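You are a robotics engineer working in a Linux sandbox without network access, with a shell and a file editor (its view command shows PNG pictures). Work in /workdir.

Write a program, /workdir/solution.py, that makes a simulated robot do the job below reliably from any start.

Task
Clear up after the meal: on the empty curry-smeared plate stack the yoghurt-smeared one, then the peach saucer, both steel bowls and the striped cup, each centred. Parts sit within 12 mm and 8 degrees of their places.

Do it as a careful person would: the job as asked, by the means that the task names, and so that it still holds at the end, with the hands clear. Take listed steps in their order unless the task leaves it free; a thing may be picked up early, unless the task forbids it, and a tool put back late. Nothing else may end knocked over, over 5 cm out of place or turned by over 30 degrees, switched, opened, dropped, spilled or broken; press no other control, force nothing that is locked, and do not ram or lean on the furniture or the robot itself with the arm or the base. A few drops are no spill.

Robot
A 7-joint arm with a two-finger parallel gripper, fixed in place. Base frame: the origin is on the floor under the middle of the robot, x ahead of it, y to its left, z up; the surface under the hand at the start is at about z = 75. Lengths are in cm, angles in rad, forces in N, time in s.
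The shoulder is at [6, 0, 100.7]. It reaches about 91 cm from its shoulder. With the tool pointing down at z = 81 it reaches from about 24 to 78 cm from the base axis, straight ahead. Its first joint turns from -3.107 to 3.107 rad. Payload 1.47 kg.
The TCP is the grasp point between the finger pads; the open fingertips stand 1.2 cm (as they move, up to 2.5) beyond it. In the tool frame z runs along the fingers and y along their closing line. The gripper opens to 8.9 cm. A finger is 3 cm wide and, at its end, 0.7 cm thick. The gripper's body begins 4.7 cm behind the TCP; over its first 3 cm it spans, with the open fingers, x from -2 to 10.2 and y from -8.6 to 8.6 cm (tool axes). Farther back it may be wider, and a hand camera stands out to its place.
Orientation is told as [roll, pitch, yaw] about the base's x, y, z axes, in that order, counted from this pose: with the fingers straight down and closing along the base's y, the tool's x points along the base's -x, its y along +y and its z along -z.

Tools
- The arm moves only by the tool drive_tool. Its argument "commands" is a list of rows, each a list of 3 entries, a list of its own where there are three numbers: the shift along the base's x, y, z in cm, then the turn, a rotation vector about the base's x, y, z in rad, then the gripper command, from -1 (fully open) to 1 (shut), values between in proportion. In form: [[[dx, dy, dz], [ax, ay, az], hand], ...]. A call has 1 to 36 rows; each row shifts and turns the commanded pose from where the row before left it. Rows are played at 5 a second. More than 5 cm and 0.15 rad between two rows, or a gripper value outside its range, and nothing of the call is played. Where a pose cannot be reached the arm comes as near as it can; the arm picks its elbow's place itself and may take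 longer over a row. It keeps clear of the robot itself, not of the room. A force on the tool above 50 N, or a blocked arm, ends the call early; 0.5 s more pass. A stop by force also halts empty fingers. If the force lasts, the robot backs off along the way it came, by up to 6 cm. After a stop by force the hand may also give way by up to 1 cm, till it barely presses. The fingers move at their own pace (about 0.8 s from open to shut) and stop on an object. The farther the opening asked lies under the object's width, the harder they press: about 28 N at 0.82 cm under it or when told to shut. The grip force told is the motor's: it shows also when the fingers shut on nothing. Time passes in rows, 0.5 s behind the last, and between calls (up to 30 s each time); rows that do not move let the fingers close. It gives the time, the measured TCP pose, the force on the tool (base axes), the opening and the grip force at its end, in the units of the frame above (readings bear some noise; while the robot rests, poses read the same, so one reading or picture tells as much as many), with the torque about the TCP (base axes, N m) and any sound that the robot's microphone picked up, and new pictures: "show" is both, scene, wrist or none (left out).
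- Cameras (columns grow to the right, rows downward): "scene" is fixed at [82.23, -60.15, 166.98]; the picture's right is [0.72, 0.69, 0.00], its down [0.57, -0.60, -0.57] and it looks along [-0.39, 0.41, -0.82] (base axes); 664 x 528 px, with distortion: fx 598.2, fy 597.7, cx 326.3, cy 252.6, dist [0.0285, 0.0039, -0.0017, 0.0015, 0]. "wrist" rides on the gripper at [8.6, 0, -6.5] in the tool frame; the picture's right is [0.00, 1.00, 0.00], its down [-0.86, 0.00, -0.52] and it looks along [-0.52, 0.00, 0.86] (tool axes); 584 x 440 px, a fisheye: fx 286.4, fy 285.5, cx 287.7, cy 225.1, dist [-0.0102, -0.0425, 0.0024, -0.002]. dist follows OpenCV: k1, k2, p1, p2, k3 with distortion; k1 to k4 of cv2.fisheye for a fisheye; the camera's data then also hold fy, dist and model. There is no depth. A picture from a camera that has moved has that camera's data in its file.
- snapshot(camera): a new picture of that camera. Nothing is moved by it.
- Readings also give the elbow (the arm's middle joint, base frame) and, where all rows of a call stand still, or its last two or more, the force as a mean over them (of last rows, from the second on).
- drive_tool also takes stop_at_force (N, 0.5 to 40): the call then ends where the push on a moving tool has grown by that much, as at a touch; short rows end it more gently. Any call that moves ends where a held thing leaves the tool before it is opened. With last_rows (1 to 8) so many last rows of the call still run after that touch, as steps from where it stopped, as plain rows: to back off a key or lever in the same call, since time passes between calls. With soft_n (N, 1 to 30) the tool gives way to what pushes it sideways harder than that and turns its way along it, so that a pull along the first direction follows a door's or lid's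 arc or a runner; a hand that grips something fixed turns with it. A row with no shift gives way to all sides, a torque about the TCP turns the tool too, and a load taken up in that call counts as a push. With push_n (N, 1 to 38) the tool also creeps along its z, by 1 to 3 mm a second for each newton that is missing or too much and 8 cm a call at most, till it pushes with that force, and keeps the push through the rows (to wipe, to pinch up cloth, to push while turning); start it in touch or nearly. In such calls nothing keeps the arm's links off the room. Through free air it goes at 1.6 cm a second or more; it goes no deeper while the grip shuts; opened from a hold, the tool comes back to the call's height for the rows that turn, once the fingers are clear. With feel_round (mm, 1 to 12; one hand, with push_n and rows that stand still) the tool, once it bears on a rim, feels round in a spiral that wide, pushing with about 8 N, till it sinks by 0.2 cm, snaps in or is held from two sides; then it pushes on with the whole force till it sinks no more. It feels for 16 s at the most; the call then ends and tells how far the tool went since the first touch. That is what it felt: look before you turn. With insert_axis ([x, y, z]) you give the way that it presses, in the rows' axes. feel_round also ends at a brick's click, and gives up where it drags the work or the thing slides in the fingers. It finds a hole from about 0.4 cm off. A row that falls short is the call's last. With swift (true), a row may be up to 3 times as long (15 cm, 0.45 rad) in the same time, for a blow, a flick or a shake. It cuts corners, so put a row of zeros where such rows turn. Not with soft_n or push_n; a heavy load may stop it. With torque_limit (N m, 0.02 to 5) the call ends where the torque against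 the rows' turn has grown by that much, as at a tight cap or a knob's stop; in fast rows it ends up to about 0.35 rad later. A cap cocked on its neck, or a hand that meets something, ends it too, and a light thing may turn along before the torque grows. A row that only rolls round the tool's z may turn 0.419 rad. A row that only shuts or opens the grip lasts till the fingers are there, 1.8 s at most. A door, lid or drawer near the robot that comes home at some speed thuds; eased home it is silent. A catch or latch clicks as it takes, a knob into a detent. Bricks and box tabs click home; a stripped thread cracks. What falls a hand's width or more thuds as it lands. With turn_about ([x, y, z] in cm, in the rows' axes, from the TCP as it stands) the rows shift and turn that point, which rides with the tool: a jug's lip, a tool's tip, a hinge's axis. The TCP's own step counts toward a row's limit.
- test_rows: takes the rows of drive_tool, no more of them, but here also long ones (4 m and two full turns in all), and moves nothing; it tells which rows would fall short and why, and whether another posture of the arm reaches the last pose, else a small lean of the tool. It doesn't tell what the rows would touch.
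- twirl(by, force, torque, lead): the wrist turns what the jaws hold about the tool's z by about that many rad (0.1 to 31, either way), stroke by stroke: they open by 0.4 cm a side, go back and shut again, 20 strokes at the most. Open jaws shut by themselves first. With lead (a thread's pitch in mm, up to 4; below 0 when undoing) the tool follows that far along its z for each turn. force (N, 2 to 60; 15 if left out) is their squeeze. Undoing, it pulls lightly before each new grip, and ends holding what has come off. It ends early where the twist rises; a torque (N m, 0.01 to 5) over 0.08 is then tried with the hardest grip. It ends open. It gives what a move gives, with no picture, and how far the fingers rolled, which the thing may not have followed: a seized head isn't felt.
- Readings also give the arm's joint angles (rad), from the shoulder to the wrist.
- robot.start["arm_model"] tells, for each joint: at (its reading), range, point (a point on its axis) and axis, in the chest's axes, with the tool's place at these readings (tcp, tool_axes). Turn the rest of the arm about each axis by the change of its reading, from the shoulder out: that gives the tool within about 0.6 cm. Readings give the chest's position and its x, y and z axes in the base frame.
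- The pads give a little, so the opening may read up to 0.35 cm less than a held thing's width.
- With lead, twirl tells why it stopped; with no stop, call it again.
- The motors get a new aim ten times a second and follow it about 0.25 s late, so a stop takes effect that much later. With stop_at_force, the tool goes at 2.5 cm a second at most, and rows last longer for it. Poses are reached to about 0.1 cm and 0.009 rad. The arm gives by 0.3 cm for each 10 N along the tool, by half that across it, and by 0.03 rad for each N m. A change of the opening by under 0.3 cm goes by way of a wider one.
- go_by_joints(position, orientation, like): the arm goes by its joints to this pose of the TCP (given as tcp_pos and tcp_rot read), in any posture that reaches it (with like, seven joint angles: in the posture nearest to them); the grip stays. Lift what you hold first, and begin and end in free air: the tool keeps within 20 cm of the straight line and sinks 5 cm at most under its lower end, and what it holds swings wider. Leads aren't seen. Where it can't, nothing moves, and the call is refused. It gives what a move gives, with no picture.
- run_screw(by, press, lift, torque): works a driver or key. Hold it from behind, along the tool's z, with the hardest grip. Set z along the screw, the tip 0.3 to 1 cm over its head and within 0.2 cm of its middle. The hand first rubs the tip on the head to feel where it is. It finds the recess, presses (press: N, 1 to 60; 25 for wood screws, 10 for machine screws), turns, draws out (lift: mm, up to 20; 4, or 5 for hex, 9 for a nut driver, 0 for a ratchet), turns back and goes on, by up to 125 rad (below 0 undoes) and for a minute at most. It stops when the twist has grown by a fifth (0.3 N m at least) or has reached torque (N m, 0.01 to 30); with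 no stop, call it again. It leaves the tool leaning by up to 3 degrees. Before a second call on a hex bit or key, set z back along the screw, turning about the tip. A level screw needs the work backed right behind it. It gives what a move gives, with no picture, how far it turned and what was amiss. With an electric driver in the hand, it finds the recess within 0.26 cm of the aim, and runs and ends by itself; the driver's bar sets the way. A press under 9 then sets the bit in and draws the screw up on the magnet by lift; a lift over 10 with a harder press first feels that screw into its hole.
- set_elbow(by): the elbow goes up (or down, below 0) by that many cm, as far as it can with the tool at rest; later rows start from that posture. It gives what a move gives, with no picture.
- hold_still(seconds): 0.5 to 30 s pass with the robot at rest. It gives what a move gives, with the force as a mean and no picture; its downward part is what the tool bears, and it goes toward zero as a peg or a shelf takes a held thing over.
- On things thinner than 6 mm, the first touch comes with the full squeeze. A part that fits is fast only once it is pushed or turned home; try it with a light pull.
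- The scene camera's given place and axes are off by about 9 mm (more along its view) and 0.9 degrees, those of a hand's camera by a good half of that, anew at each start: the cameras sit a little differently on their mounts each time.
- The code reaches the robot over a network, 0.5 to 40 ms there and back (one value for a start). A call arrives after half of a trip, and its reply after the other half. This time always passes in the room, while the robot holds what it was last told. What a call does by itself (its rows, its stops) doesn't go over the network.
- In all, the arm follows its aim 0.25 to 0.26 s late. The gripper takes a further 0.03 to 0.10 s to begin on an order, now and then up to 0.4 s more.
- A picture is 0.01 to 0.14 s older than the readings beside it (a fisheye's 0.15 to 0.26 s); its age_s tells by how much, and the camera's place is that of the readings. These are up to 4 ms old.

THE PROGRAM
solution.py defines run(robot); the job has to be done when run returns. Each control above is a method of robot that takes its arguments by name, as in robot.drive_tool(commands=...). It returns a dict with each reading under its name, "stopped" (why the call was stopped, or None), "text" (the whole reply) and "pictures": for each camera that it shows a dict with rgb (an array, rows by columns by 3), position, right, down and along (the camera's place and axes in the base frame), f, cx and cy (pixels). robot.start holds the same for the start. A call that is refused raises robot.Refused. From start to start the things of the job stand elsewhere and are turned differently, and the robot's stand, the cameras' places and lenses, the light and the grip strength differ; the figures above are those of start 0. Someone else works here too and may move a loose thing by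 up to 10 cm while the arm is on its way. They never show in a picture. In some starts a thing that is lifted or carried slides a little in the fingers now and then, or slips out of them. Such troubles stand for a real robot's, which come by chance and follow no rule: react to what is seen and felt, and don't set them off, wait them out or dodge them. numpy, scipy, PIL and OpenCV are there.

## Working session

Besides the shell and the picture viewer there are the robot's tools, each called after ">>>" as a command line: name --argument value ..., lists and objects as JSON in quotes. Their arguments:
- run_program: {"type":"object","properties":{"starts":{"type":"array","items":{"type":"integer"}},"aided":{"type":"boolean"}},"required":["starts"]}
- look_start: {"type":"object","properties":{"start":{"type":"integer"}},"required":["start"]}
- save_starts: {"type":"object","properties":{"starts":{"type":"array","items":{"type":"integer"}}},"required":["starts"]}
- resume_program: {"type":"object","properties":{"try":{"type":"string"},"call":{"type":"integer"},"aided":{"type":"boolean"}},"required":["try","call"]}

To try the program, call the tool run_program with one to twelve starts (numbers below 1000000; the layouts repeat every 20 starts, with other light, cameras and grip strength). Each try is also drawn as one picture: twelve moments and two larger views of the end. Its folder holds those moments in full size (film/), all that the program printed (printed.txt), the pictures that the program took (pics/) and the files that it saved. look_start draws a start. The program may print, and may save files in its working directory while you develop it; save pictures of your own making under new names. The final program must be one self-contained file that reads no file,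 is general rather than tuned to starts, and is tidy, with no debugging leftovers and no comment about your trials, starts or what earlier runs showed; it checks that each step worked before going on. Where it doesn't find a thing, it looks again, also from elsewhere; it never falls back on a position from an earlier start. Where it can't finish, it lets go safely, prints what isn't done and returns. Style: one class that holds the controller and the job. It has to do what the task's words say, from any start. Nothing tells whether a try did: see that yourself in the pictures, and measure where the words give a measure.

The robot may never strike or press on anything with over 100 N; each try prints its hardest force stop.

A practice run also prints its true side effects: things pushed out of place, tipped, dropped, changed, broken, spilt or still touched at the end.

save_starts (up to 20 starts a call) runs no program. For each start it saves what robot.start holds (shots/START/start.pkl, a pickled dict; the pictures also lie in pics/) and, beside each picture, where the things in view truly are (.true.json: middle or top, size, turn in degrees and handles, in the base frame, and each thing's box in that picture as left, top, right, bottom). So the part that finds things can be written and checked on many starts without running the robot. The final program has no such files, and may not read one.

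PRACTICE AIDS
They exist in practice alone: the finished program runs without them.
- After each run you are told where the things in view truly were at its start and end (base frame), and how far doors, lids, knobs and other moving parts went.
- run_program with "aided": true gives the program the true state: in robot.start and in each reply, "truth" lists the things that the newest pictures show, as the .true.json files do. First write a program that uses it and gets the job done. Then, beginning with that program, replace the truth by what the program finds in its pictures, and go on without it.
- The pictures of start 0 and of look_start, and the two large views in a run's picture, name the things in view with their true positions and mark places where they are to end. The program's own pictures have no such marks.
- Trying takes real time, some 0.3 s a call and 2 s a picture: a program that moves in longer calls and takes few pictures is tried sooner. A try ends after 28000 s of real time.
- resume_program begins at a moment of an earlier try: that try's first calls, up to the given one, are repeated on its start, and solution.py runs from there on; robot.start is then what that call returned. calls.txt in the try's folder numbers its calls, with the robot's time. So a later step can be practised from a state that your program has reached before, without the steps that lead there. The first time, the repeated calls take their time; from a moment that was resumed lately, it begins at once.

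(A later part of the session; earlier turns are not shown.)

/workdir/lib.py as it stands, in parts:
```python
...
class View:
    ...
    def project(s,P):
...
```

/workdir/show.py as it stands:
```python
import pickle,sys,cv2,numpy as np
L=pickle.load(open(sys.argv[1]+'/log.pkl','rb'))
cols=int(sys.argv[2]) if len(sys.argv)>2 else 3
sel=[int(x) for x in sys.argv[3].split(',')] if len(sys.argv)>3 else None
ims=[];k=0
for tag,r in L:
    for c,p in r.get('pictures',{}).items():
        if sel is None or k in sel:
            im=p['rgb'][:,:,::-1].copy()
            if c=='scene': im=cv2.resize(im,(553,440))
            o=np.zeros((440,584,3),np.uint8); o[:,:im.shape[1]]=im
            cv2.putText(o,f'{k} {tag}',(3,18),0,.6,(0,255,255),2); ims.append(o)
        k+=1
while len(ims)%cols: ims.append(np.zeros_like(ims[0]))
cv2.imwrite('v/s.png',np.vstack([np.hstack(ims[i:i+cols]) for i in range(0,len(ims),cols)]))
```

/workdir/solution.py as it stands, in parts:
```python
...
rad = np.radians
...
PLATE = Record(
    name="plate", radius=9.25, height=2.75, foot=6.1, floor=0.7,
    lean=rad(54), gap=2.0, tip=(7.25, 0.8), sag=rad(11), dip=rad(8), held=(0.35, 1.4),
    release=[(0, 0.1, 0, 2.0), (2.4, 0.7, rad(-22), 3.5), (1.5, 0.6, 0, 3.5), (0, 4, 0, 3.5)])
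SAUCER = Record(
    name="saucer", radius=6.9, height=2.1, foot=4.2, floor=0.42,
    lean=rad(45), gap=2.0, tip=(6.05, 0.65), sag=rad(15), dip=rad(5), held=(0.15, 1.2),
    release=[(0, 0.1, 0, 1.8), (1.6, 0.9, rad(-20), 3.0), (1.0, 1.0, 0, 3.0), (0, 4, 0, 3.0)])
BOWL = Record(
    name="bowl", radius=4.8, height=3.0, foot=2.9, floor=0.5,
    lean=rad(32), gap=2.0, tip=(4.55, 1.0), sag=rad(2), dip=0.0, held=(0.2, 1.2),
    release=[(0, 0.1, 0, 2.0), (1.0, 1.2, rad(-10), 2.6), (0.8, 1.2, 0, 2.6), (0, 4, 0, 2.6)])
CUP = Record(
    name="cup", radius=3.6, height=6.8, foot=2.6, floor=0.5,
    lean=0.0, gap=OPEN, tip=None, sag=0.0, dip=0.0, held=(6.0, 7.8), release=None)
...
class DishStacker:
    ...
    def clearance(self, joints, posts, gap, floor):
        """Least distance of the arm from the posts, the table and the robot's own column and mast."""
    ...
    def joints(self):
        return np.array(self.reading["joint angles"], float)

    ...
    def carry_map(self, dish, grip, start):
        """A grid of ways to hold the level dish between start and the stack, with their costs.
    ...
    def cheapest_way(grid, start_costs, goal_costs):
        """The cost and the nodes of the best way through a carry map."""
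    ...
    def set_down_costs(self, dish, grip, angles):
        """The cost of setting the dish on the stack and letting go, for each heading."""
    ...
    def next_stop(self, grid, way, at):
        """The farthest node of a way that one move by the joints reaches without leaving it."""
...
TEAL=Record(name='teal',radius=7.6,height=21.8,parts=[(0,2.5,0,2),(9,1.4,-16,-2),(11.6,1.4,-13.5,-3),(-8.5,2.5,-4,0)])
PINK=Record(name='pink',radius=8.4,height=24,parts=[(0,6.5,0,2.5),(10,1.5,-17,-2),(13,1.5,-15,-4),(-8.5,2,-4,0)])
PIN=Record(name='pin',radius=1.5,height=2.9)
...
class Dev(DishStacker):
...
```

```bash
cd /workdir && awk '/== peach/,/MOVED/' runs/009_start0/log.txt | cut -c1-150;  awk '/== steel bowl 2/,/MOVED/' runs/009_start9/log.txt | cut -c1-150
```

```text
== peach saucer
   . go_by t 61.1 dt 1.4 [70.85 -2.37 91.69] 3.47 [0.1, 0.4, -0.3] dq 0.00 dp 0.10  
   . drive t 63.5 dt 2.4 [70.85 -2.33 91.74] 1.97 [-0.2, -0.6, 0.2]   
   . go_by t 64.7 dt 1.2 [73.75  1.77 88.13] 1.97 [0.4, 0.3, 0.2] dq 0.01 dp 0.07  
   . go_by t 65.9 dt 1.2 [74.48  4.6  87.71] 1.97 [0.7, -0.1, -0.1] dq 0.02 dp 0.07  
   . drive t 69.4 dt 3.5 [74.39  4.56 80.59] 1.97 [-0.6, 0.2, -0.3]   
   . drive t 71.5 dt 2.1 [74.84  2.06 78.  ] 1.97 [-0.6, -0.9, -0.1]   
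   . drive t 73.2 dt 1.7 [74.86  2.12 78.04] 0.02 [0.1, 0.3, 0.1]   
   . drive t 75.5 dt 2.3 [74.8   2.11 80.89] 0.02 [0.2, -0.5, 0.3]   
TROUBLE peach saucer the fingers missed the peach saucer
    (array([72.6 , -9.  , 77.15]), {'name': 'peach saucer', 'centre': [72.6, -9.0, 76.1], 'size': [13.8, 13.8, 2.2], 'yaw': -149.0, 'tilt': 0, 'foot_t
   . drive t 77.3 dt 1.8 [74.8   2.11 80.89] 2.98 [-0.3, 0.1, 0.0]   
   . drive t 78.6 dt 1.3 [74.89  2.11 86.97] 2.98 [-0.2, -0.2, -0.3]   
MOVED peach saucer [75.6  -4.9  77.15] [72.6  -9.   77.15]
== peach saucer
   . go_by t 81.1 dt 2.5 [72.63  1.12 89.13] 2.98 [0.0, -0.5, -0.9] dq 0.01 dp 0.05  
   . drive t 83.7 dt 2.6 [72.63  1.12 89.09] 2.02 [0.0, 0.2, 0.2]   
   . go_by t 86.3 dt 2.6 [71.7   0.5  87.69] 2.02 [-0.4, -0.5, -0.1] dq 0.01 dp 0.07  
   . drive t 89.8 dt 3.5 [71.67  0.48 80.6 ] 2.02 [-0.1, 0.4, 0.2]   
   . drive t 92.1 dt 2.3 [71.9  -1.95 78.17] 2.02 [-0.5, 0.6, 0.8]   
   . drive t 93.8 dt 1.7 [71.95 -2.   78.37] 0.63 [-0.9, 0.0, 2.8]   
   . drive t 96.1 dt 2.3 [71.93 -2.05 80.97] 0.44 [0.5, 0.6, -0.7]   
HAND peach saucer true-pred [ 0.08 -0.47  0.91] tilt 3 pred 0.0 gap 0.44
   . drive t 97.5 dt 1.4 [71.85 -2.15 79.69] 0.44 [0.3, -0.8, -1.7]   
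   . go_by t 98.8 dt 1.3 [74.63  3.35 79.72] 0.44 [0.1, -0.3, -1.6] dq 0.02 dp 0.06  
   . go_by t 100.2 dt 1.4 [66.69  9.45 81.78] 0.44 [-1.2, -0.7, -1.3] dq 0.02 dp 0.03  
   . go_by t 101.6 dt 1.4 [54.43  6.5  81.79] 0.44 [0.1, 0.6, -1.4] dq 0.01 dp 0.05  
HAND peach saucer true-pred [0.   0.05 0.1 ] tilt 3 pred 0.1 gap 0.44
   . drive t 102.8 dt 1.2 [54.43  6.32 81.82] 0.44 [-0.1, -0.4, -0.9]   
HAND peach saucer true-pred [ 0.    0.06 -0.13] tilt 2 pred 4.7 gap 0.44
   . drive t 105.0 dt 2.2 [54.45  6.37 79.91] 0.44 [-0.4, 0.1, -1.3]  stopped in row 8: the force on the tool changed by as much a 
DOWN peach saucer [ 0.   -0.1   1.37] 2
   . drive t 106.5 dt 1.5 [54.45  6.01 80.57] 1.84 [-0.2, 0.3, -0.7]   
   . drive t 109.0 dt 2.5 [54.47  7.37 83.23] 2.97 [0.1, 0.4, -0.5]   
   . drive t 110.1 dt 1.1 [54.43  7.24 87.22] 2.97 [0.0, 0.7, 0.1]   
   . go_by t 111.5 dt 1.4 [54.21  8.06 90.47] 2.97 [0.4, 0.2, 0.8] dq 0.05 dp 0.06  
   . go_by t 113.5 dt 2.0 [50.69 -0.32 92.55] 2.97 [0.2, 0.3, -0.7] dq 0.00 dp 0.08  
PLACED peach saucer [0.1  0.4  0.37] tilt 0
== steel bowl 1
   . go_by t 114.5 dt 1.0 [50.68 -0.31 97.58] 2.97 [0.2, -0.3, -0.2] dq 0.00 dp 0.03  
   . go_by t 116.5 dt 2.0 [ 40.39 -23.91  99.83] 2.97 [-0.5, -0.3, 0.8] dq 0.00 dp 0.10  
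   . go_by t 117.7 dt 1.2 [ 18.21 -38.49 105.96] 2.97 [0.5, -0.5, -0.9] dq 0.02 dp 0.08  
   . go_by t 119.5 dt 1.8 [ 18.21 -38.52  89.97] 2.97 [0.0, 0.2, 0.3] dq 0.06 dp 0.07  
   . drive t 123.1 dt 3.6 [ 18.22 -38.52  89.97] 1.96 [0.2, 0.5, 0.2]   
   . go_by t 126.6 dt 3.5 [ 16.97 -39.29  89.16] 1.96 [-0.8, 0.1, -0.6] dq 0.14 dp 0.06  
   . go_by t 130.0 dt 3.4 [ 15.54 -40.37  88.65] 1.96 [-0.9, -0.2, -0.2] dq 0.28 dp 0.06  
   . drive t 133.5 dt 3.5 [ 15.56 -40.33  81.57] 1.96 [-0.3, -0.1, -0.8]   
   . drive t 135.7 dt 2.2 [ 13.93 -41.2   78.6 ] 1.96 [-0.3, 1.2, 0.0]   
   . drive t 137.4 dt 1.7 [ 13.97 -41.25  78.61] 0.59 [0.0, -0.1, 0.8]   
   . drive t 139.5 dt 2.1 [ 14.02 -41.26  81.35] 0.59 [-0.2, -0.1, -1.0]   
HAND steel bowl 1 true-pred [-0.1  -0.05  0.4 ] tilt 5 pred 0.2 gap 0.59
   . drive t 141.3 dt 1.8 [ 14.21 -41.37  80.68] 0.59 [-0.9, 0.5, -1.1]   
   . go_by t 143.1 dt 1.8 [ 28.08 -38.16  80.73] 0.59 [-0.4, 0.8, 0.2] dq 0.05 dp 0.10  
   . go_by t 143.9 dt 0.8 [ 33.69 -33.89  80.8 ] 0.59 [-0.4, 0.7, -1.0] dq 0.01 dp 0.09  
   . go_by t 145.5 dt 1.6 [ 34.21 -30.71  82.63] 0.59 [-0.7, 0.1, -1.0] dq 0.06 dp 0.01  
   . go_by t 146.4 dt 0.9 [ 39.84 -26.8   82.  ] 0.59 [0.3, -0.6, -0.4] dq 0.11 dp 0.11  
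   . go_by t 147.3 dt 0.9 [ 40.64 -20.49  83.53] 0.59 [0.1, -1.1, -1.0] dq 0.20 dp 0.01  
   . go_by t 148.6 dt 1.3 [42.51 -9.38 80.7 ] 0.59 [-0.6, -0.6, -0.3] dq 0.34 dp 0.06  
   . go_by t 149.9 dt 1.3 [44.78 -4.57 82.82] 0.59 [-0.3, 0.5, -0.3] dq 0.41 dp 0.03  
   . go_by t 151.2 dt 1.3 [53.94  4.02 82.82] 0.59 [0.0, 0.3, -0.1] dq 0.02 dp 0.04  
HAND steel bowl 1 true-pred [-0.03  0.08 -0.05] tilt 5 pred 0.2 gap 0.59
   . drive t 154.1 dt 2.9 [53.93  3.89 80.01] 0.59 [-0.8, 0.6, 0.7]  stopped in row 12: the force on the tool changed by as much  
DOWN steel bowl 1 [0.   0.   2.02] 5
   . drive t 155.6 dt 1.5 [54.05  3.31 80.54] 2.0 [-0.1, 0.0, -0.1]   
   . drive t 157.5 dt 1.9 [53.85  4.39 82.97] 2.6 [0.0, 0.1, -0.1]   
   . drive t 158.6 dt 1.1 [53.79  4.31 87.12] 2.6 [-0.2, 0.0, -0.4]   
   . go_by t 159.7 dt 1.1 [53.58  3.27 92.59] 2.6 [0.2, -0.2, 1.1] dq 0.06 dp 0.08  
   . go_by t 162.6 dt 2.9 [56.53  1.38 92.92] 2.6 [0.2, 0.6, 1.3] dq 0.07 dp 0.06  
PLACED steel bowl 1 [-0.1  -0.1   1.82] tilt 0
== steel bowl 2
   . go_by t 163.9 dt 1.3 [ 47.76 -12.31 109.26] 2.6 [-0.1, -0.1, 0.1] dq 0.11 dp 0.03  
   . go_by t 165.1 dt 1.2 [ 49.85 -30.38 107.95] 2.6 [0.0, -0.6, 0.2] dq 0.01 dp 0.11  
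   . go_by t 166.4 dt 1.3 [ 40.91 -51.42 107.82] 2.6 [-0.9, 0.4, -0.3] dq 0.00 dp 0.12  
   . go_by t 167.6 dt 1.2 [ 40.9  -51.31  91.81] 2.6 [0.4, 0.2, -0.3] dq 0.03 dp 0.03  
   . drive t 170.8 dt 3.2 [ 40.9  -51.31  91.81] 1.98 [0.5, 0.8, 0.0]   
   . go_by t 172.5 dt 1.7 [ 42.04 -56.94  88.66] 1.98 [0.6, 0.2, -0.5] dq 0.01 dp 0.05  
   . drive t 176.1 dt 3.6 [ 42.02 -56.94  81.57] 1.98 [0.3, -0.6, 0.2]   
   . drive t 178.2 dt 2.1 [ 43.65 -55.95  78.64] 1.98 [-0.2, -0.6, 0.4]   
   . drive t 179.9 dt 1.7 [ 43.65 -55.95  78.63] 0.58 [0.2, -0.5, 0.5]   
   . drive t 182.0 dt 2.1 [ 43.57 -55.93  81.37] 0.58 [0.8, 0.1, -0.6]   
HAND steel bowl 2 true-pred [0.06 0.04 0.37] tilt 5 pred 0.1 gap 0.58
   . drive t 183.4 dt 1.4 [ 43.52 -55.84  80.72] 0.58 [-1.3, 1.1, 0.2]   
   . go_by t 184.5 dt 1.1 [ 39.97 -52.84  80.73] 0.58 [0.4, -0.1, 0.5] dq 0.01 dp 0.08  
   . go_by t 185.9 dt 1.4 [ 33.28 -41.86  80.78] 0.58 [0.6, 0.5, -1.7] dq 0.01 dp 0.09  
   . go_by t 186.8 dt 0.9 [ 34.12 -36.85  81.24] 0.58 [-1.0, -0.4, 0.0] dq 0.02 dp 0.09  
   . go_by t 187.7 dt 0.9 [ 38.97 -29.89  80.76] 0.58 [-0.2, 0.1, -1.0] dq 0.02 dp 0.06  
   . go_by t 188.6 dt 0.9 [ 42.07 -22.68  80.8 ] 0.58 [-0.3, -0.5, -0.3] dq 0.07 dp 0.05  
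   . go_by t 189.8 dt 1.2 [ 38.21 -15.91  80.79] 0.58 [0.0, -0.3, -0.4] dq 0.00 dp 0.03  
   . go_by t 191.0 dt 1.2 [ 38.59 -10.51  82.11] 0.58 [0.0, -0.3, 0.1] dq 0.01 dp 0.05  
   . go_by t 192.0 dt 1.0 [43.56 -3.52 84.21] 0.58 [-0.3, -0.8, -0.8] dq 0.01 dp 0.03  
   . go_by t 193.2 dt 1.2 [50.49 -0.4  84.15] 0.58 [-0.1, 0.8, -0.3] dq 0.01 dp 0.03  
   . go_by t 194.6 dt 1.4 [56.69  2.25 84.14] 0.58 [-0.7, -0.3, -0.7] dq 0.02 dp 0.09  
   . go_by t 195.9 dt 1.3 [60.19  1.46 84.19] 0.58 [0.2, 0.4, 1.1] dq 0.01 dp 0.04  
   . go_by t 197.1 dt 1.2 [60.23 -1.05 84.12] 0.58 [0.7, -0.3, -1.1] dq 0.03 dp 0.07  
HAND steel bowl 2 true-pred [ 0.07  0.03 -0.03] tilt 4 pred 0.1 gap 0.58
   . drive t 199.6 dt 2.5 [60.21 -1.02 82.01] 0.58 [0.4, -1.0, -0.5]  stopped in row 10: the force on the tool changed by as much  
DOWN steel bowl 2 [0.   0.   3.92] 4
   . drive t 201.1 dt 1.5 [59.58 -1.09 82.49] 1.93 [0.2, 0.5, -0.3]   
   . drive t 203.0 dt 1.9 [60.62 -1.12 85.07] 2.53 [-0.4, 0.6, 0.4]   
   . drive t 204.1 dt 1.1 [60.69 -1.05 88.99] 2.53 [-0.2, 0.2, -0.6]   
   . go_by t 205.8 dt 1.7 [59.86  4.23 91.62] 2.53 [0.4, 0.0, 0.1] dq 0.02 dp 0.04  
   . go_by t 208.6 dt 2.8 [60.12  3.96 91.66] 2.53 [-0.1, -0.1, -0.1] dq 0.02 dp 0.02  
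   . go_by t 211.3 dt 2.7 [60.34  3.74 91.61] 2.53 [-0.5, 0.2, -0.6] dq 0.03 dp 0.06  
PLACED steel bowl 2 [-0.2   0.    2.72] tilt 7
== striped cup
   . go_by t 212.5 dt 1.2 [ 52.32   3.12 101.58] 2.53 [0.4, 0.4, 0.5] dq 0.03 dp 0.09  
   . go_by t 213.7 dt 1.2 [ 46.42 -14.64  99.1 ] 2.53 [-0.1, -0.3, -0.6] dq 0.03 dp 0.08  
   . go_by t 214.9 dt 1.2 [ 34.42 -26.86  96.44] 2.53 [-0.4, 0.2, -0.1] dq 0.27 dp 0.11  
   . drive t 217.9 dt 3.0 [ 34.51 -26.83  96.45] 8.85 [-0.2, -0.3, -0.6]   
   . go_by t 219.0 dt 1.1 [ 28.7  -21.35 101.45] 8.85 [0.1, 0.0, 0.1] dq 0.01 dp 0.02  
   . go_by t 221.8 dt 2.8 [ 29.76 -22.86  95.72] 8.85 [-0.1, -0.1, -0.2] dq 0.04 dp 0.03  
   . go_by t 224.5 dt 2.7 [ 29.82 -24.25  91.13] 8.85 [0.0, 0.2, 0.1] dq 0.04 dp 0.08  
   . drive t 228.0 dt 3.5 [ 29.81 -24.22  83.95] 8.85 [0.0, 0.6, 0.2]   
   . drive t 230.2 dt 2.2 [ 29.78 -24.18  80.55] 8.85 [-1.2, 0.1, 0.3]   
   . drive t 231.9 dt 1.7 [ 29.79 -24.19  80.56] 7.12 [0.2, 0.4, 1.5]   
   . drive t 233.6 dt 1.7 [ 29.8  -24.15  82.97] 7.12 [-0.2, -0.7, -2.6]   
HAND striped cup true-pred [-0.03 -0.04  0.03] tilt 0 pred 0.0 gap 7.12
   . drive t 235.0 dt 1.4 [ 29.8  -24.14  82.97] 7.12 [-0.2, 0.9, -0.3]   
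   . go_by t 236.2 dt 1.2 [ 37.53 -14.36  83.07] 7.12 [0.2, -0.4, -1.6] dq 0.04 dp 0.08  
   . go_by t 237.5 dt 1.3 [46.53 -6.08 86.21] 7.12 [0.5, 0.3, -1.7] dq 0.05 dp 0.05  
   . go_by t 238.4 dt 0.9 [51.55 -4.27 87.28] 7.12 [-0.1, -0.6, -1.6] dq 0.08 dp 0.11  
   . go_by t 239.3 dt 0.9 [55.12 -1.05 87.33] 7.12 [0.3, 0.4, -2.0] dq 0.01 dp 0.11  
HAND striped cup true-pred [0.   0.05 0.04] tilt 0 pred 0.1 gap 7.12
   . drive t 242.9 dt 3.6 [55.06 -0.98 83.55] 7.12 [-0.4, -1.0, -1.0]  stopped in row 16: the force on the tool changed by as much  
DOWN striped cup [-0.08 -0.06  7.03] 0
   . drive t 244.7 dt 1.8 [55.06 -0.98 83.55] 8.88 [-0.2, 0.0, 0.4]   
   . drive t 246.8 dt 2.1 [55.08 -0.98 90.58] 8.88 [0.2, -0.6, -0.9]   
   . go_by t 247.7 dt 0.9 [55.15  1.76 92.95] 8.88 [0.5, -0.4, -0.2] dq 0.05 dp 0.06  
   . go_by t 250.9 dt 3.2 [58.65  1.89 92.57] 8.88 [-0.3, 0.3, -0.1] dq 0.01 dp 0.03  
PLACED striped cup [-0.38  0.04  6.83] tilt 6
END curry plate [0. 0. 0.] 0
END yoghurt plate [0.  0.  0.5] 0
END peach saucer [-0.1   0.4   0.37] 0
END steel bowl 1 [-0.2   0.    2.62] 6
END steel bowl 2 [-0.2   0.    2.62] 6
END striped cup [-0.38  0.04  6.83] 6
real 370.5559170246124
== steel bowl 2
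   . go_by t 136.7 dt 1.1 [29.67 40.85 97.96] 2.63 [-0.2, 0.1, 1.0] dq 0.00 dp 0.06  
   . go_by t 137.9 dt 1.2 [ 46.    30.31 108.81] 2.63 [-0.1, -0.5, -0.5] dq 0.20 dp 0.02  
   . go_by t 139.4 dt 1.5 [ 54.68  12.87 120.18] 2.63 [-0.2, -0.6, 0.1] dq 0.05 dp 0.03  
   . go_by t 140.7 dt 1.3 [62.15 -5.53 93.27] 2.63 [-0.3, -0.2, 0.4] dq 0.01 dp 0.05  
   . drive t 144.0 dt 3.3 [62.11 -5.51 93.29] 1.99 [0.1, -0.2, -0.6]   
   . go_by t 148.5 dt 4.5 [61.69 -9.57 88.61] 1.99 [-0.3, -0.2, 0.4] dq 0.01 dp 0.01  
   . drive t 152.0 dt 3.5 [61.74 -9.54 81.54] 1.99 [0.2, -0.6, 0.4]   
   . drive t 154.2 dt 2.2 [61.64 -7.69 78.62] 1.99 [1.0, -0.3, 0.4]   
   . drive t 155.9 dt 1.7 [61.64 -7.71 78.66] 0.0 [1.0, -0.4, 1.0]   
   . drive t 158.1 dt 2.2 [61.59 -7.76 81.4 ] 0.0 [0.4, 0.3, -0.3]   
TROUBLE steel bowl 2 the fingers missed the steel bowl 2
    (array([67.3, -6.1, 78. ]), {'name': 'steel bowl', 'centre': [67.3, -6.1, 76.5], 'size': [9.6, 9.6, 3.0], 'yaw': -95.0, 'tilt': 0, 'foot_top_z': [
   . drive t 159.9 dt 1.8 [61.59 -7.76 81.4 ] 3.01 [0.5, 0.8, 0.4]   
   . drive t 161.2 dt 1.3 [61.59 -7.71 87.37] 3.01 [-1.0, 0.3, -0.1]   
MOVED steel bowl 2 [61.4 -2.7 78. ] [67.3 -6.1 78. ]
== steel bowl 2
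   . go_by t 162.8 dt 1.6 [67.31 -6.06 93.58] 3.01 [0.3, -0.3, 0.3] dq 0.03 dp 0.07  
   . drive t 166.1 dt 3.3 [67.29 -6.1  93.57] 2.0 [0.4, 0.1, -0.2]   
   . go_by t 167.5 dt 1.4 [ 67.32 -12.97  88.68] 2.0 [0.4, -0.4, 0.3] dq 0.03 dp 0.08  
   . drive t 171.1 dt 3.6 [ 67.3  -13.02  81.61] 2.0 [-0.1, -1.1, 0.9]   
   . drive t 173.4 dt 2.3 [ 67.27 -11.31  79.16] 2.0 [1.5, -0.6, 1.8]  stopped in row 8: the force on the tool changed by as much a 
   . drive t 175.1 dt 1.7 [ 67.22 -11.46  79.11] 0.0 [-0.1, -1.3, 1.4]   
   . drive t 176.2 dt 1.1 [ 67.29 -11.43  79.72] 0.0 [0.3, 0.1, 1.2]  stopped in row 3: the held thing left the tool; the commande 
TROUBLE steel bowl 2 stopped in row 3: the held thing left the tool; the commanded pose is now the measured one
    (array([67.8, -3.1, 78. ]), {'name': 'steel bowl', 'centre': [67.8, -3.1, 76.5], 'size': [9.6, 9.6, 3.0], 'yaw': -101.0, 'tilt': 0, 'foot_top_z': 
   . drive t 178.0 dt 1.8 [ 67.29 -11.45  79.75] 3.01 [0.4, -0.8, 1.6]   
   . drive t 179.3 dt 1.3 [ 67.3  -11.4   85.64] 3.01 [0.7, 0.1, 0.7]   
MOVED steel bowl 2 [67.3 -6.1 78. ] [67.8 -3.1 78. ]
== steel bowl 2
   . go_by t 180.9 dt 1.6 [67.83 -3.12 93.53] 3.01 [0.4, -0.4, 0.0] dq 0.00 dp 0.04  
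   . drive t 184.2 dt 3.3 [67.83 -3.11 93.53] 2.03 [-0.2, -0.1, 0.1]   
   . go_by t 185.6 dt 1.4 [ 67.7  -10.01  88.58] 2.03 [0.6, -0.2, 0.5] dq 0.03 dp 0.06  
   . drive t 189.2 dt 3.6 [67.63 -9.97 81.5 ] 2.03 [0.6, -0.2, 0.0]   
   . drive t 191.6 dt 2.4 [67.7  -8.53 79.17] 2.03 [0.1, -0.6, 2.0]  stopped in row 8: the force on the tool changed by as much a 
   . drive t 193.1 dt 1.5 [67.7  -8.56 79.19] 0.0 [1.2, -0.3, 0.1]   
   . drive t 195.2 dt 2.1 [67.63 -8.43 81.92] 0.0 [0.7, -0.1, -1.0]   
TROUBLE steel bowl 2 the fingers missed the steel bowl 2
    (array([67.9,  0.4, 78. ]), {'name': 'steel bowl', 'centre': [67.9, 0.4, 76.5], 'size': [9.6, 9.6, 3.0], 'yaw': -105.0, 'tilt': 0, 'foot_top_z': [
   . drive t 197.0 dt 1.8 [67.63 -8.42 81.92] 2.99 [0.8, 0.2, 0.5]   
   . drive t 198.4 dt 1.4 [67.65 -8.47 87.99] 2.99 [0.2, 0.9, 0.7]   
MOVED steel bowl 2 [67.8 -3.1 78. ] [67.9  0.4 78. ]
```

```bash
cd /workdir && cat > t2.py <<'E'
import pickle,sys,numpy as np
from solution import *
import solution
st=pickle.load(open('shots/5/start.pkl','rb')); st['truth']=[]
L=pickle.load(open('runs/009_start5/log.pkl','rb'))
d=Dev(Record(start=st)); tag,r=L[33]
kinds={'cur':PLATE,'yog':PLATE,'pea':SAUCER,'ste':BOWL,'str':CUP,'tea':TEAL,'pink':PINK,'pin':PIN}
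H={'teal':rad(-17+180),'pink':rad(-43+180),'striped cup':rad(-125)}
for n,(c,nn,ih) in r['belief'].items():
    d.things[n]=Record(name=n,kind=kinds['pink' if n=='pink' else n[:3]],centre=c,normal=nn,in_hand=ih,handle=H.get(n)); print(n,c)
d.table=ConvexHull([t.centre[:2] for n,t in d.things.items()]+[[21.7,-37.8],[86.4,.4],[52.4,-10.6]]).equations
d.stacked=[d.things[n] for n in ('curry plate','yoghurt plate','peach saucer','steel bowl 1')]
dish=d.things['steel bowl 2']; p,R=r['pose']; dish.centre=p+R@dish.in_hand[0]+[0,0,.46]
grip=(p-dish.centre,R)
g=d.carry_map(dish,grip,dish.centre)
tot,way=d.cheapest_way(g,np.where(g.angles==0,0,np.inf),d.set_down_costs(dish,grip,g.angles)); print(tot)
posts=d.posts(without=[dish])
for w in way: print(g.places[w],'lean az',np.degrees(np.arctan2(-g.axes[w][1,2],-g.axes[w][0,2])).round(),g.joints[w],g.cost[w].round(1),d.clearance(g.joints[w][None],posts,1,70))
at=0
while at<len(way)-1:
    to=d.next_stop(g,way,at); print(g.places[way[to]],d.clearance(np.linspace(g.joints[way[at]],g.joints[way[to]],10),posts,1,70).min().round(2)); at=to
E
python t2.py; head -5 runs/009_start5/calls.txt; ls runs/009_start5/film
```

```text
curry plate [65.8   2.5  77.78]
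yoghurt plate [65.7   2.6  78.47]
peach saucer [65.8   2.8  78.35]
steel bowl 1 [65.8  2.4 79.7]
steel bowl 2 [ 57.9 -48.3  78. ]
striped cup [ 40.37 -20.69  81.8 ]
teal [ 71.93 -16.27  96.8 ]
pink [ 65.81 -33.3   99.  ]
577.2305068987642
[ 53.71 -51.01  80.7 ] lean az -147.0 [-0.99  1.01  0.    1.06  0.65  1.16 -0.28] 1.0 [8.41]
[ 51.73 -50.7   80.7 ] lean az -147.0 [-1.01  0.95  0.    1.17  0.66  1.13 -0.33] 1.0 [8.41]
[ 50.13 -47.98  80.7 ] lean az -147.0 [-1.    0.82  0.    1.39  0.7   1.06 -0.39] 1.0 [8.41]
[ 48.53 -45.25  80.7 ] lean az -147.0 [-1.    0.71  0.    1.57  0.73  1.   -0.44] 1.0 [8.41]
[ 46.93 -42.53  80.7 ] lean az -147.0 [-0.99  0.62  0.    1.73  0.76  0.95 -0.49] 1.0 [8.41]
[ 45.32 -39.81  80.7 ] lean az -147.0 [-0.98  0.53  0.    1.87  0.79  0.9  -0.53] 1.0 [8.41]
[ 45.7  -37.39  80.7 ] lean az -147.0 [-0.94  0.48  0.    1.95  0.82  0.86 -0.54] 1.1 [8.41]
[ 46.07 -34.97  80.7 ] lean az -147.0 [-0.9   0.44  0.    2.02  0.86  0.83 -0.54] 1.3 [8.41]
[ 46.45 -32.55  80.83] lean az -147.0 [-0.86  0.39  0.    2.09  0.89  0.79 -0.55] 1.4 [7.01]
[ 46.82 -30.13  81.87] lean az -147.0 [-0.82  0.33  0.    2.16  0.91  0.77 -0.52] 3.9 [6.42]
[ 49.17 -28.02  80.79] lean az -147.0 [-0.74  0.35  0.    2.15  0.96  0.72 -0.51] 3.0 [4.22]
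[ 49.55 -25.6   81.  ] lean az -147.0 [-0.69  0.32  0.    2.21  1.    0.69 -0.51] 3.6 [3.16]
[ 49.92 -23.18  80.82] lean az -147.0 [-0.64  0.29  0.    2.25  1.04  0.65 -0.51] 2.2 [2.31]
[ 49.16 -21.46  81.95] lean az -132.0 [-0.67  0.28  0.    2.21  0.87  0.82 -0.59] 1.9 [2.26]
[ 47.56 -18.73  82.43] lean az -132.0 [-0.63  0.2   0.    2.32  0.9   0.79 -0.6 ] 5.6 [0.86]
[ 45.11 -15.    82.17] lean az -147.0 [-0.52  0.03  0.    2.56  1.16  0.57 -0.53] 6.7 [0.49]
[ 43.51 -12.28  81.22] lean az -147.0 [-0.46 -0.02  0.    2.65  1.26  0.53 -0.58] 5.8 [0.74]
[ 45.86 -10.16  80.7 ] lean az -147.0 [-0.36  0.04  0.    2.6   1.34  0.48 -0.57] 2.8 [2.22]
[49.06 -9.05 81.08] lean az -132.0 [-0.38  0.14  0.    2.45  1.1   0.63 -0.58] 1.7 [3.18]
[51.41 -6.94 82.97] lean az -132.0 [-0.31  0.12  0.    2.41  1.07  0.62 -0.47] 3.3 [2.52]
[51.78 -4.52 82.97] lean az -132.0 [-0.24  0.11  0.    2.43  1.1   0.58 -0.45] 6.5 [1.41]
[52.16 -2.1  82.97] lean az -132.0 [-0.17  0.11  0.    2.44  1.14  0.54 -0.42] 8.7 [1.29]
[55.58 -0.74 84.2 ] lean az -117.0 [-0.19  0.22  0.    2.24  0.93  0.73 -0.44] 13.8 [0.42]
[59.17  0.93 84.2 ] lean az -102.0 [-0.18  0.38  0.    1.99  0.78  0.91 -0.5 ] 10.3 [1.46]
[60.85  3.24 84.2 ] lean az -87.0 [-0.15  0.5   0.    1.79  0.67  1.08 -0.59] 11.6 [2.21]
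[62.14  3.47 84.2 ] lean az -72.0 [-0.14  0.64  0.    1.55  0.55  1.28 -0.7 ] 15.4 [0.68]
[63.33  4.02 84.2 ] lean az -57.0 [-0.11  0.79  0.    1.28  0.45  1.48 -0.82] 15.2 [0.72]
[63.96  2.45 84.2 ] lean az -42.0 [-0.1   0.96  0.    0.98  0.34  1.69 -0.98] 12.9 [0.63]
[62.36  1.41 84.2 ] lean az -27.0 [-0.08  0.99  0.    0.91  0.22  1.79 -1.18] 10.2 [1.52]
[62.43  0.23 84.2 ] lean az -12.0 [-0.04  1.1   0.    0.71  0.1   1.92 -1.39] 8.1 [1.61]
[62.54  1.53 84.2 ] lean az 3.0 [ 0.03  1.15  0.    0.61 -0.01  1.97 -1.59] 9.8 [2.21]
[62.31  2.82 84.2 ] lean az 18.0 [ 0.1   1.08  0.    0.74 -0.12  1.9  -1.78] 7.0 [2.21]
[63.73  3.71 84.2 ] lean az 33.0 [ 0.17  1.11  0.    0.7  -0.23  1.88 -1.98] 5.8 [2.21]
[64.86  4.4  84.2 ] lean az 48.0 [ 0.22  1.04  0.    0.83 -0.33  1.76 -2.16] 5.2 [2.21]
[65.76  4.85 84.2 ] lean az 63.0 [ 0.25  0.94  0.    1.03 -0.43  1.59 -2.33] 5.2 [2.21]
[66.88  7.41 84.2 ] lean az 78.0 [ 0.31  0.87  0.    1.15 -0.51  1.46 -2.47] 5.1 [2.26]
[ 50.13 -47.98  80.7 ] 8.41
[ 45.32 -39.81  80.7 ] 8.41
[ 46.82 -30.13  81.87] 6.42
[ 49.92 -23.18  80.82] 2.31
[ 45.11 -15.    82.17] 0.03
[ 43.51 -12.28  81.22] 0.13
[51.41 -6.94 82.97] 0.74
[52.16 -2.1  82.97] 1.14
[59.17  0.93 84.2 ] -0.24
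[63.33  4.02 84.2 ] 0.72
[62.43  0.23 84.2 ] 0.72
[64.86  4.4  84.2 ] 1.61
[66.88  7.41 84.2 ] 2.17
1 0.9 s drive_tool
2 3.0 s drive_tool
3 4.6 s go_by_joints
4 4.6 s snapshot
5 5.8 s go_by_joints
00_0s.png
01_18s.png
02_37s.png
03_50s.png
04_67s.png
05_85s.png
06_107s.png
07_126s.png
08_153s.png
09_172s.png
10_202s.png
11_236s.png
```

```bash
cd /workdir
python - <<'E'
import pickle
L=pickle.load(open('runs/009_start3/log.pkl','rb'))
print([(i,t) for i,(t,r) in enumerate(L)][14:])
E
python show.py runs/009_start3 4 16,17,18,19,21,23,24,25,28,30,32,33,35,37,39,41
```

```text
[(14, 'check yoghurt plate'), (15, 'check yoghurt plate'), (16, 'look peach saucer'), (17, 'hover peach saucer'), (18, 'hand peach saucer'), (19, 'hand peach saucer'), (20, 'hand peach saucer'), (21, 'down peach saucer'), (22, 'check peach saucer'), (23, 'check peach saucer'), (24, 'look steel bowl 1'), (25, 'hover steel bowl 1'), (26, 'hand steel bowl 1'), (27, 'hand steel bowl 1'), (28, 'down steel bowl 1'), (29, 'check steel bowl 1'), (30, 'check steel bowl 1'), (31, 'look steel bowl 2'), (32, 'hover steel bowl 2'), (33, 'hand steel bowl 2'), (34, 'hand steel bowl 2'), (35, 'down steel bowl 2'), (36, 'check steel bowl 2'), (37, 'check steel bowl 2'), (38, 'look striped cup'), (39, 'hover striped cup'), (40, 'hand striped cup'), (41, 'hand striped cup'), (42, 'down striped cup'), (43, 'check striped cup'), (44, 'check striped cup'), (45, 'end')]
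```

View /workdir/v/s.png

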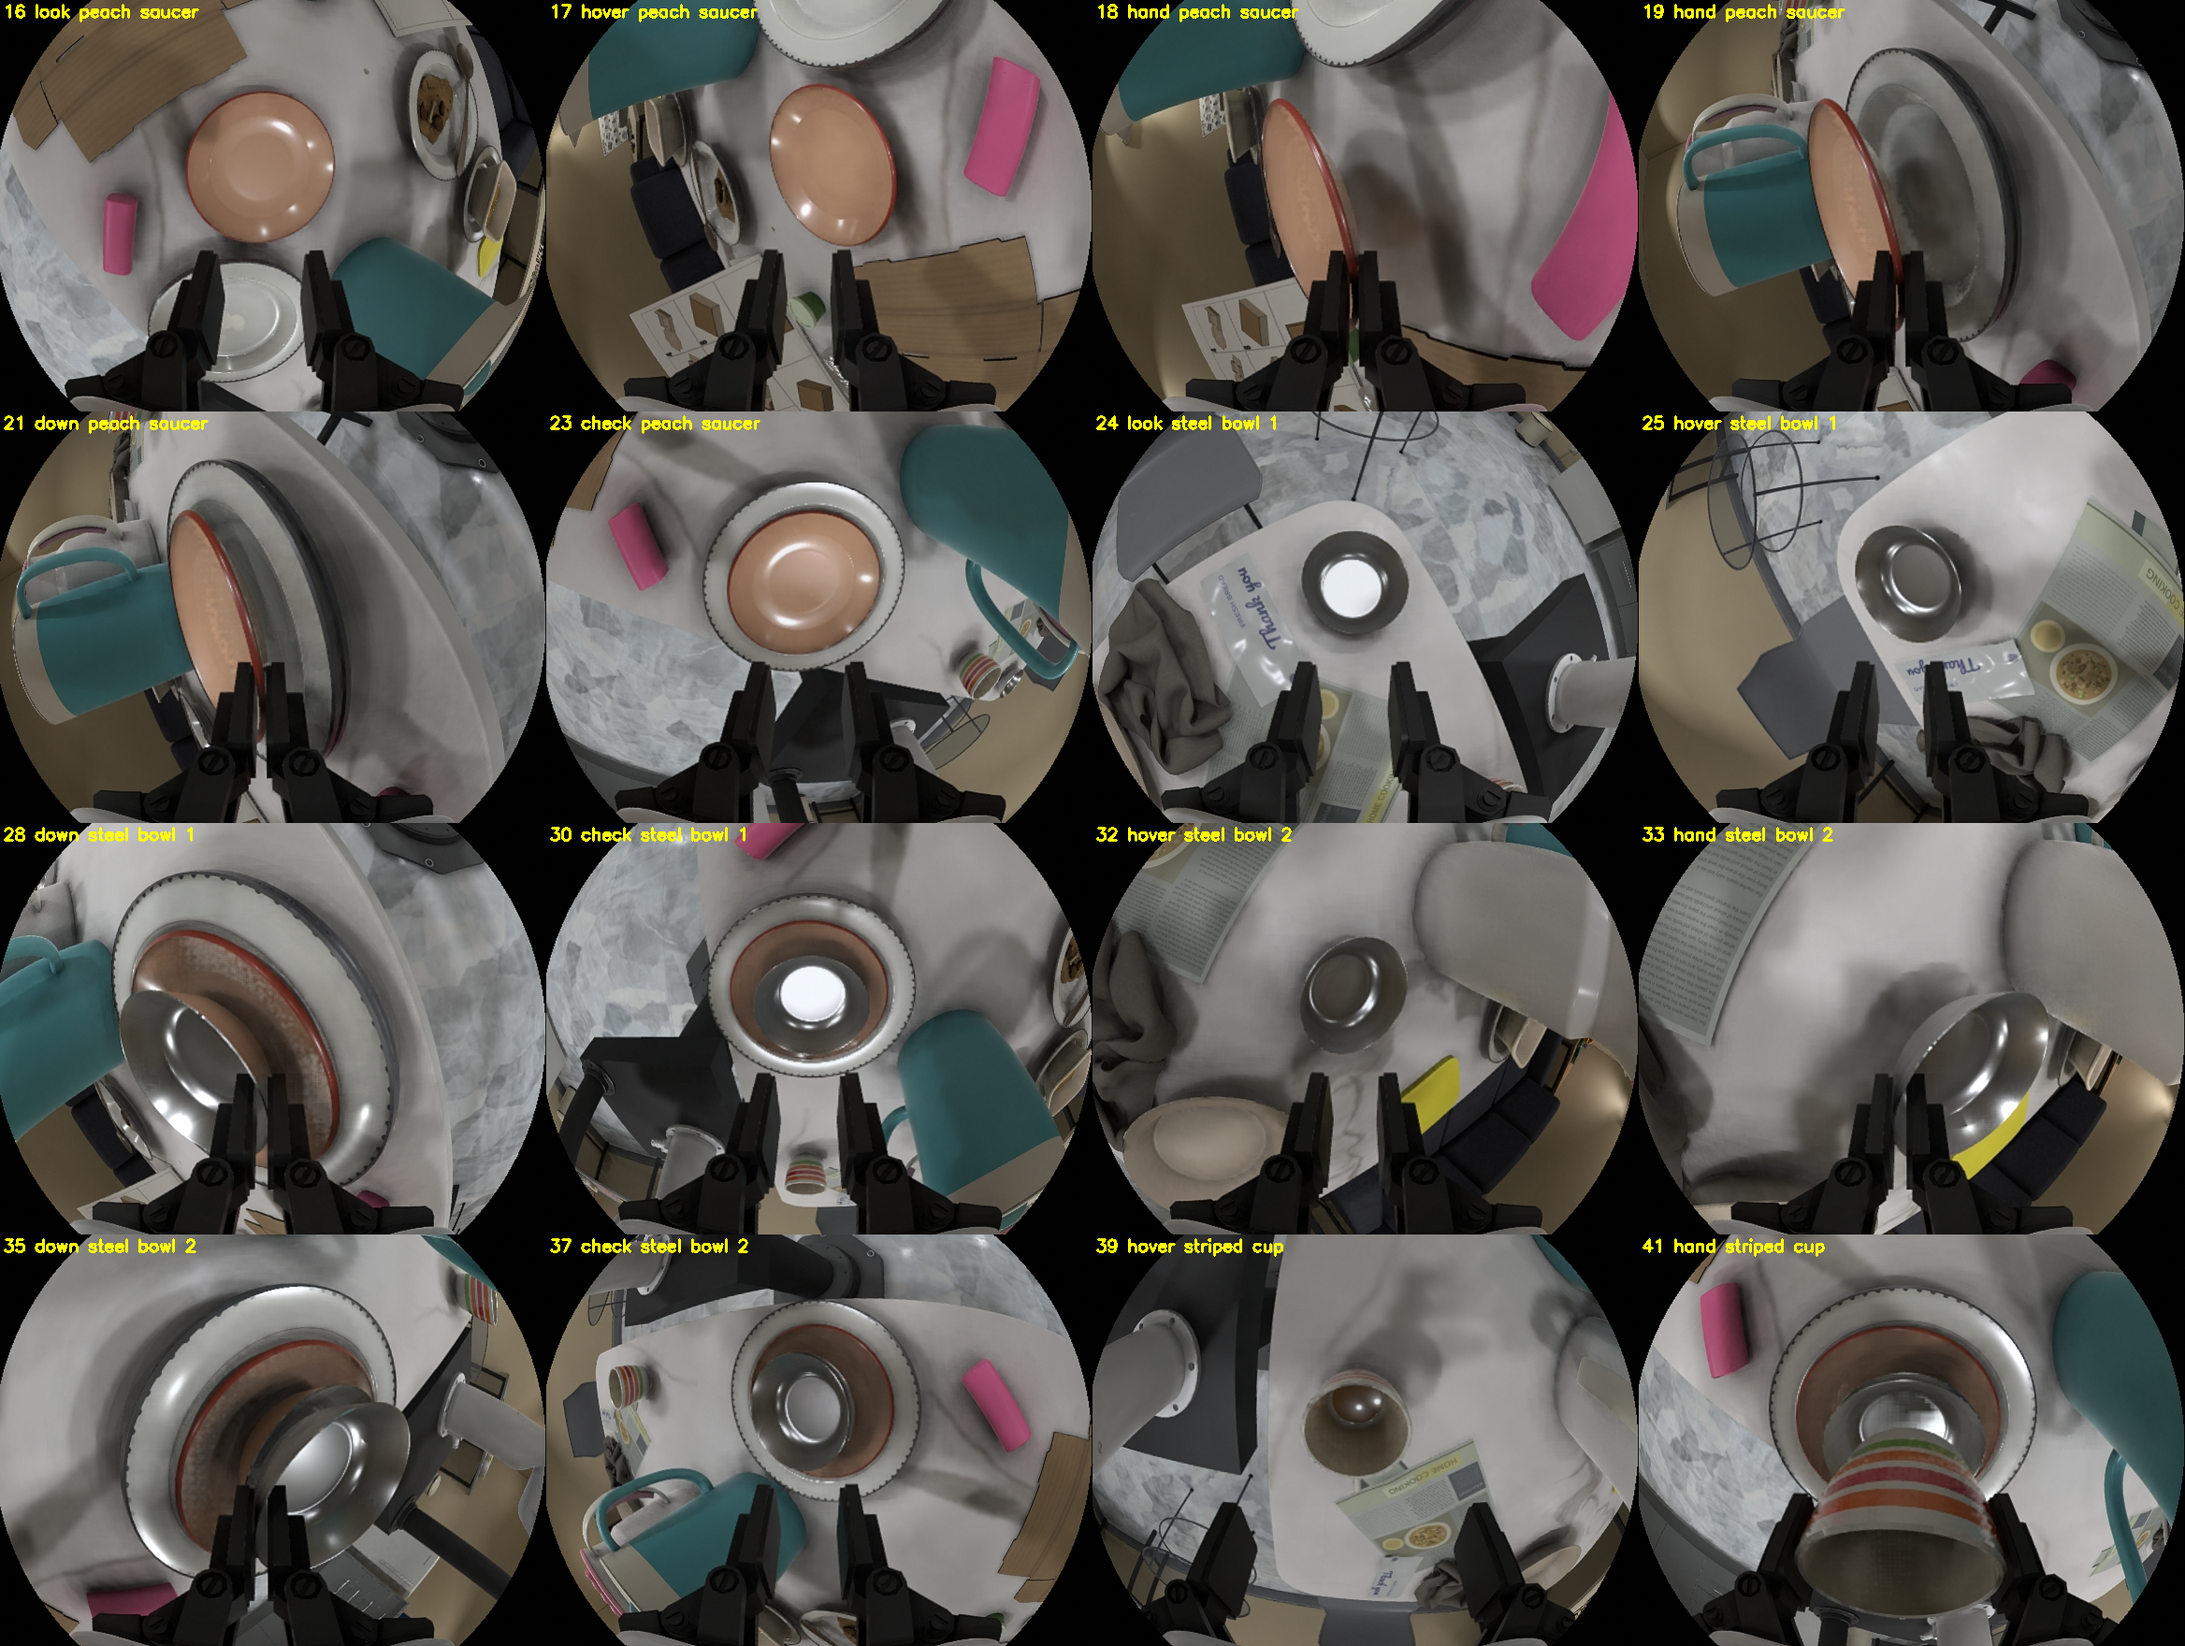

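```bash
cd /workdir && cat > t3.py <<'E'
import pickle,cv2,numpy as np
from lib import View,rad
ims=[]
for s in (0,3,9,12,16):
    L=pickle.load(open(f'runs/009_start{s}/log.pkl','rb')); row=[]
    for tag,r in L:
        ts=[t for t in r['truth'] if t['name']=='striped cup']
        if not ts or not ('cup' in tag and tag[:4] in('look','hove','chec') or tag in('plates','look yoghurt plate')): continue
        t=ts[0]; v=View(r['pictures']['wrist']); c=np.array(t['centre']); u=v.project(c); 
        k=300/np.linalg.norm(c-v.o)*7.5
        M=np.array([[k/100,0,u[0]-k],[0,k/100,u[1]-k]])
        im=cv2.warpAffine(v.rgb[:,:,::-1],M,(200,200),flags=cv2.WARP_INVERSE_MAP|cv2.INTER_CUBIC).copy()
        h=(v.project(c+3.6*np.array([np.cos(rad(t['yaw'])),np.sin(rad(t['yaw'])),0]))-u+k)*100/k
        cv2.circle(im,tuple(int(x) for x in h),2,(0,255,0),-1); row.append(im)
    ims.append(np.hstack((row+[0*row[0]]*7)[:7]))
cv2.imwrite('v/s.png',np.vstack(ims))
E
python t3.py
```

```text
(no output)
```

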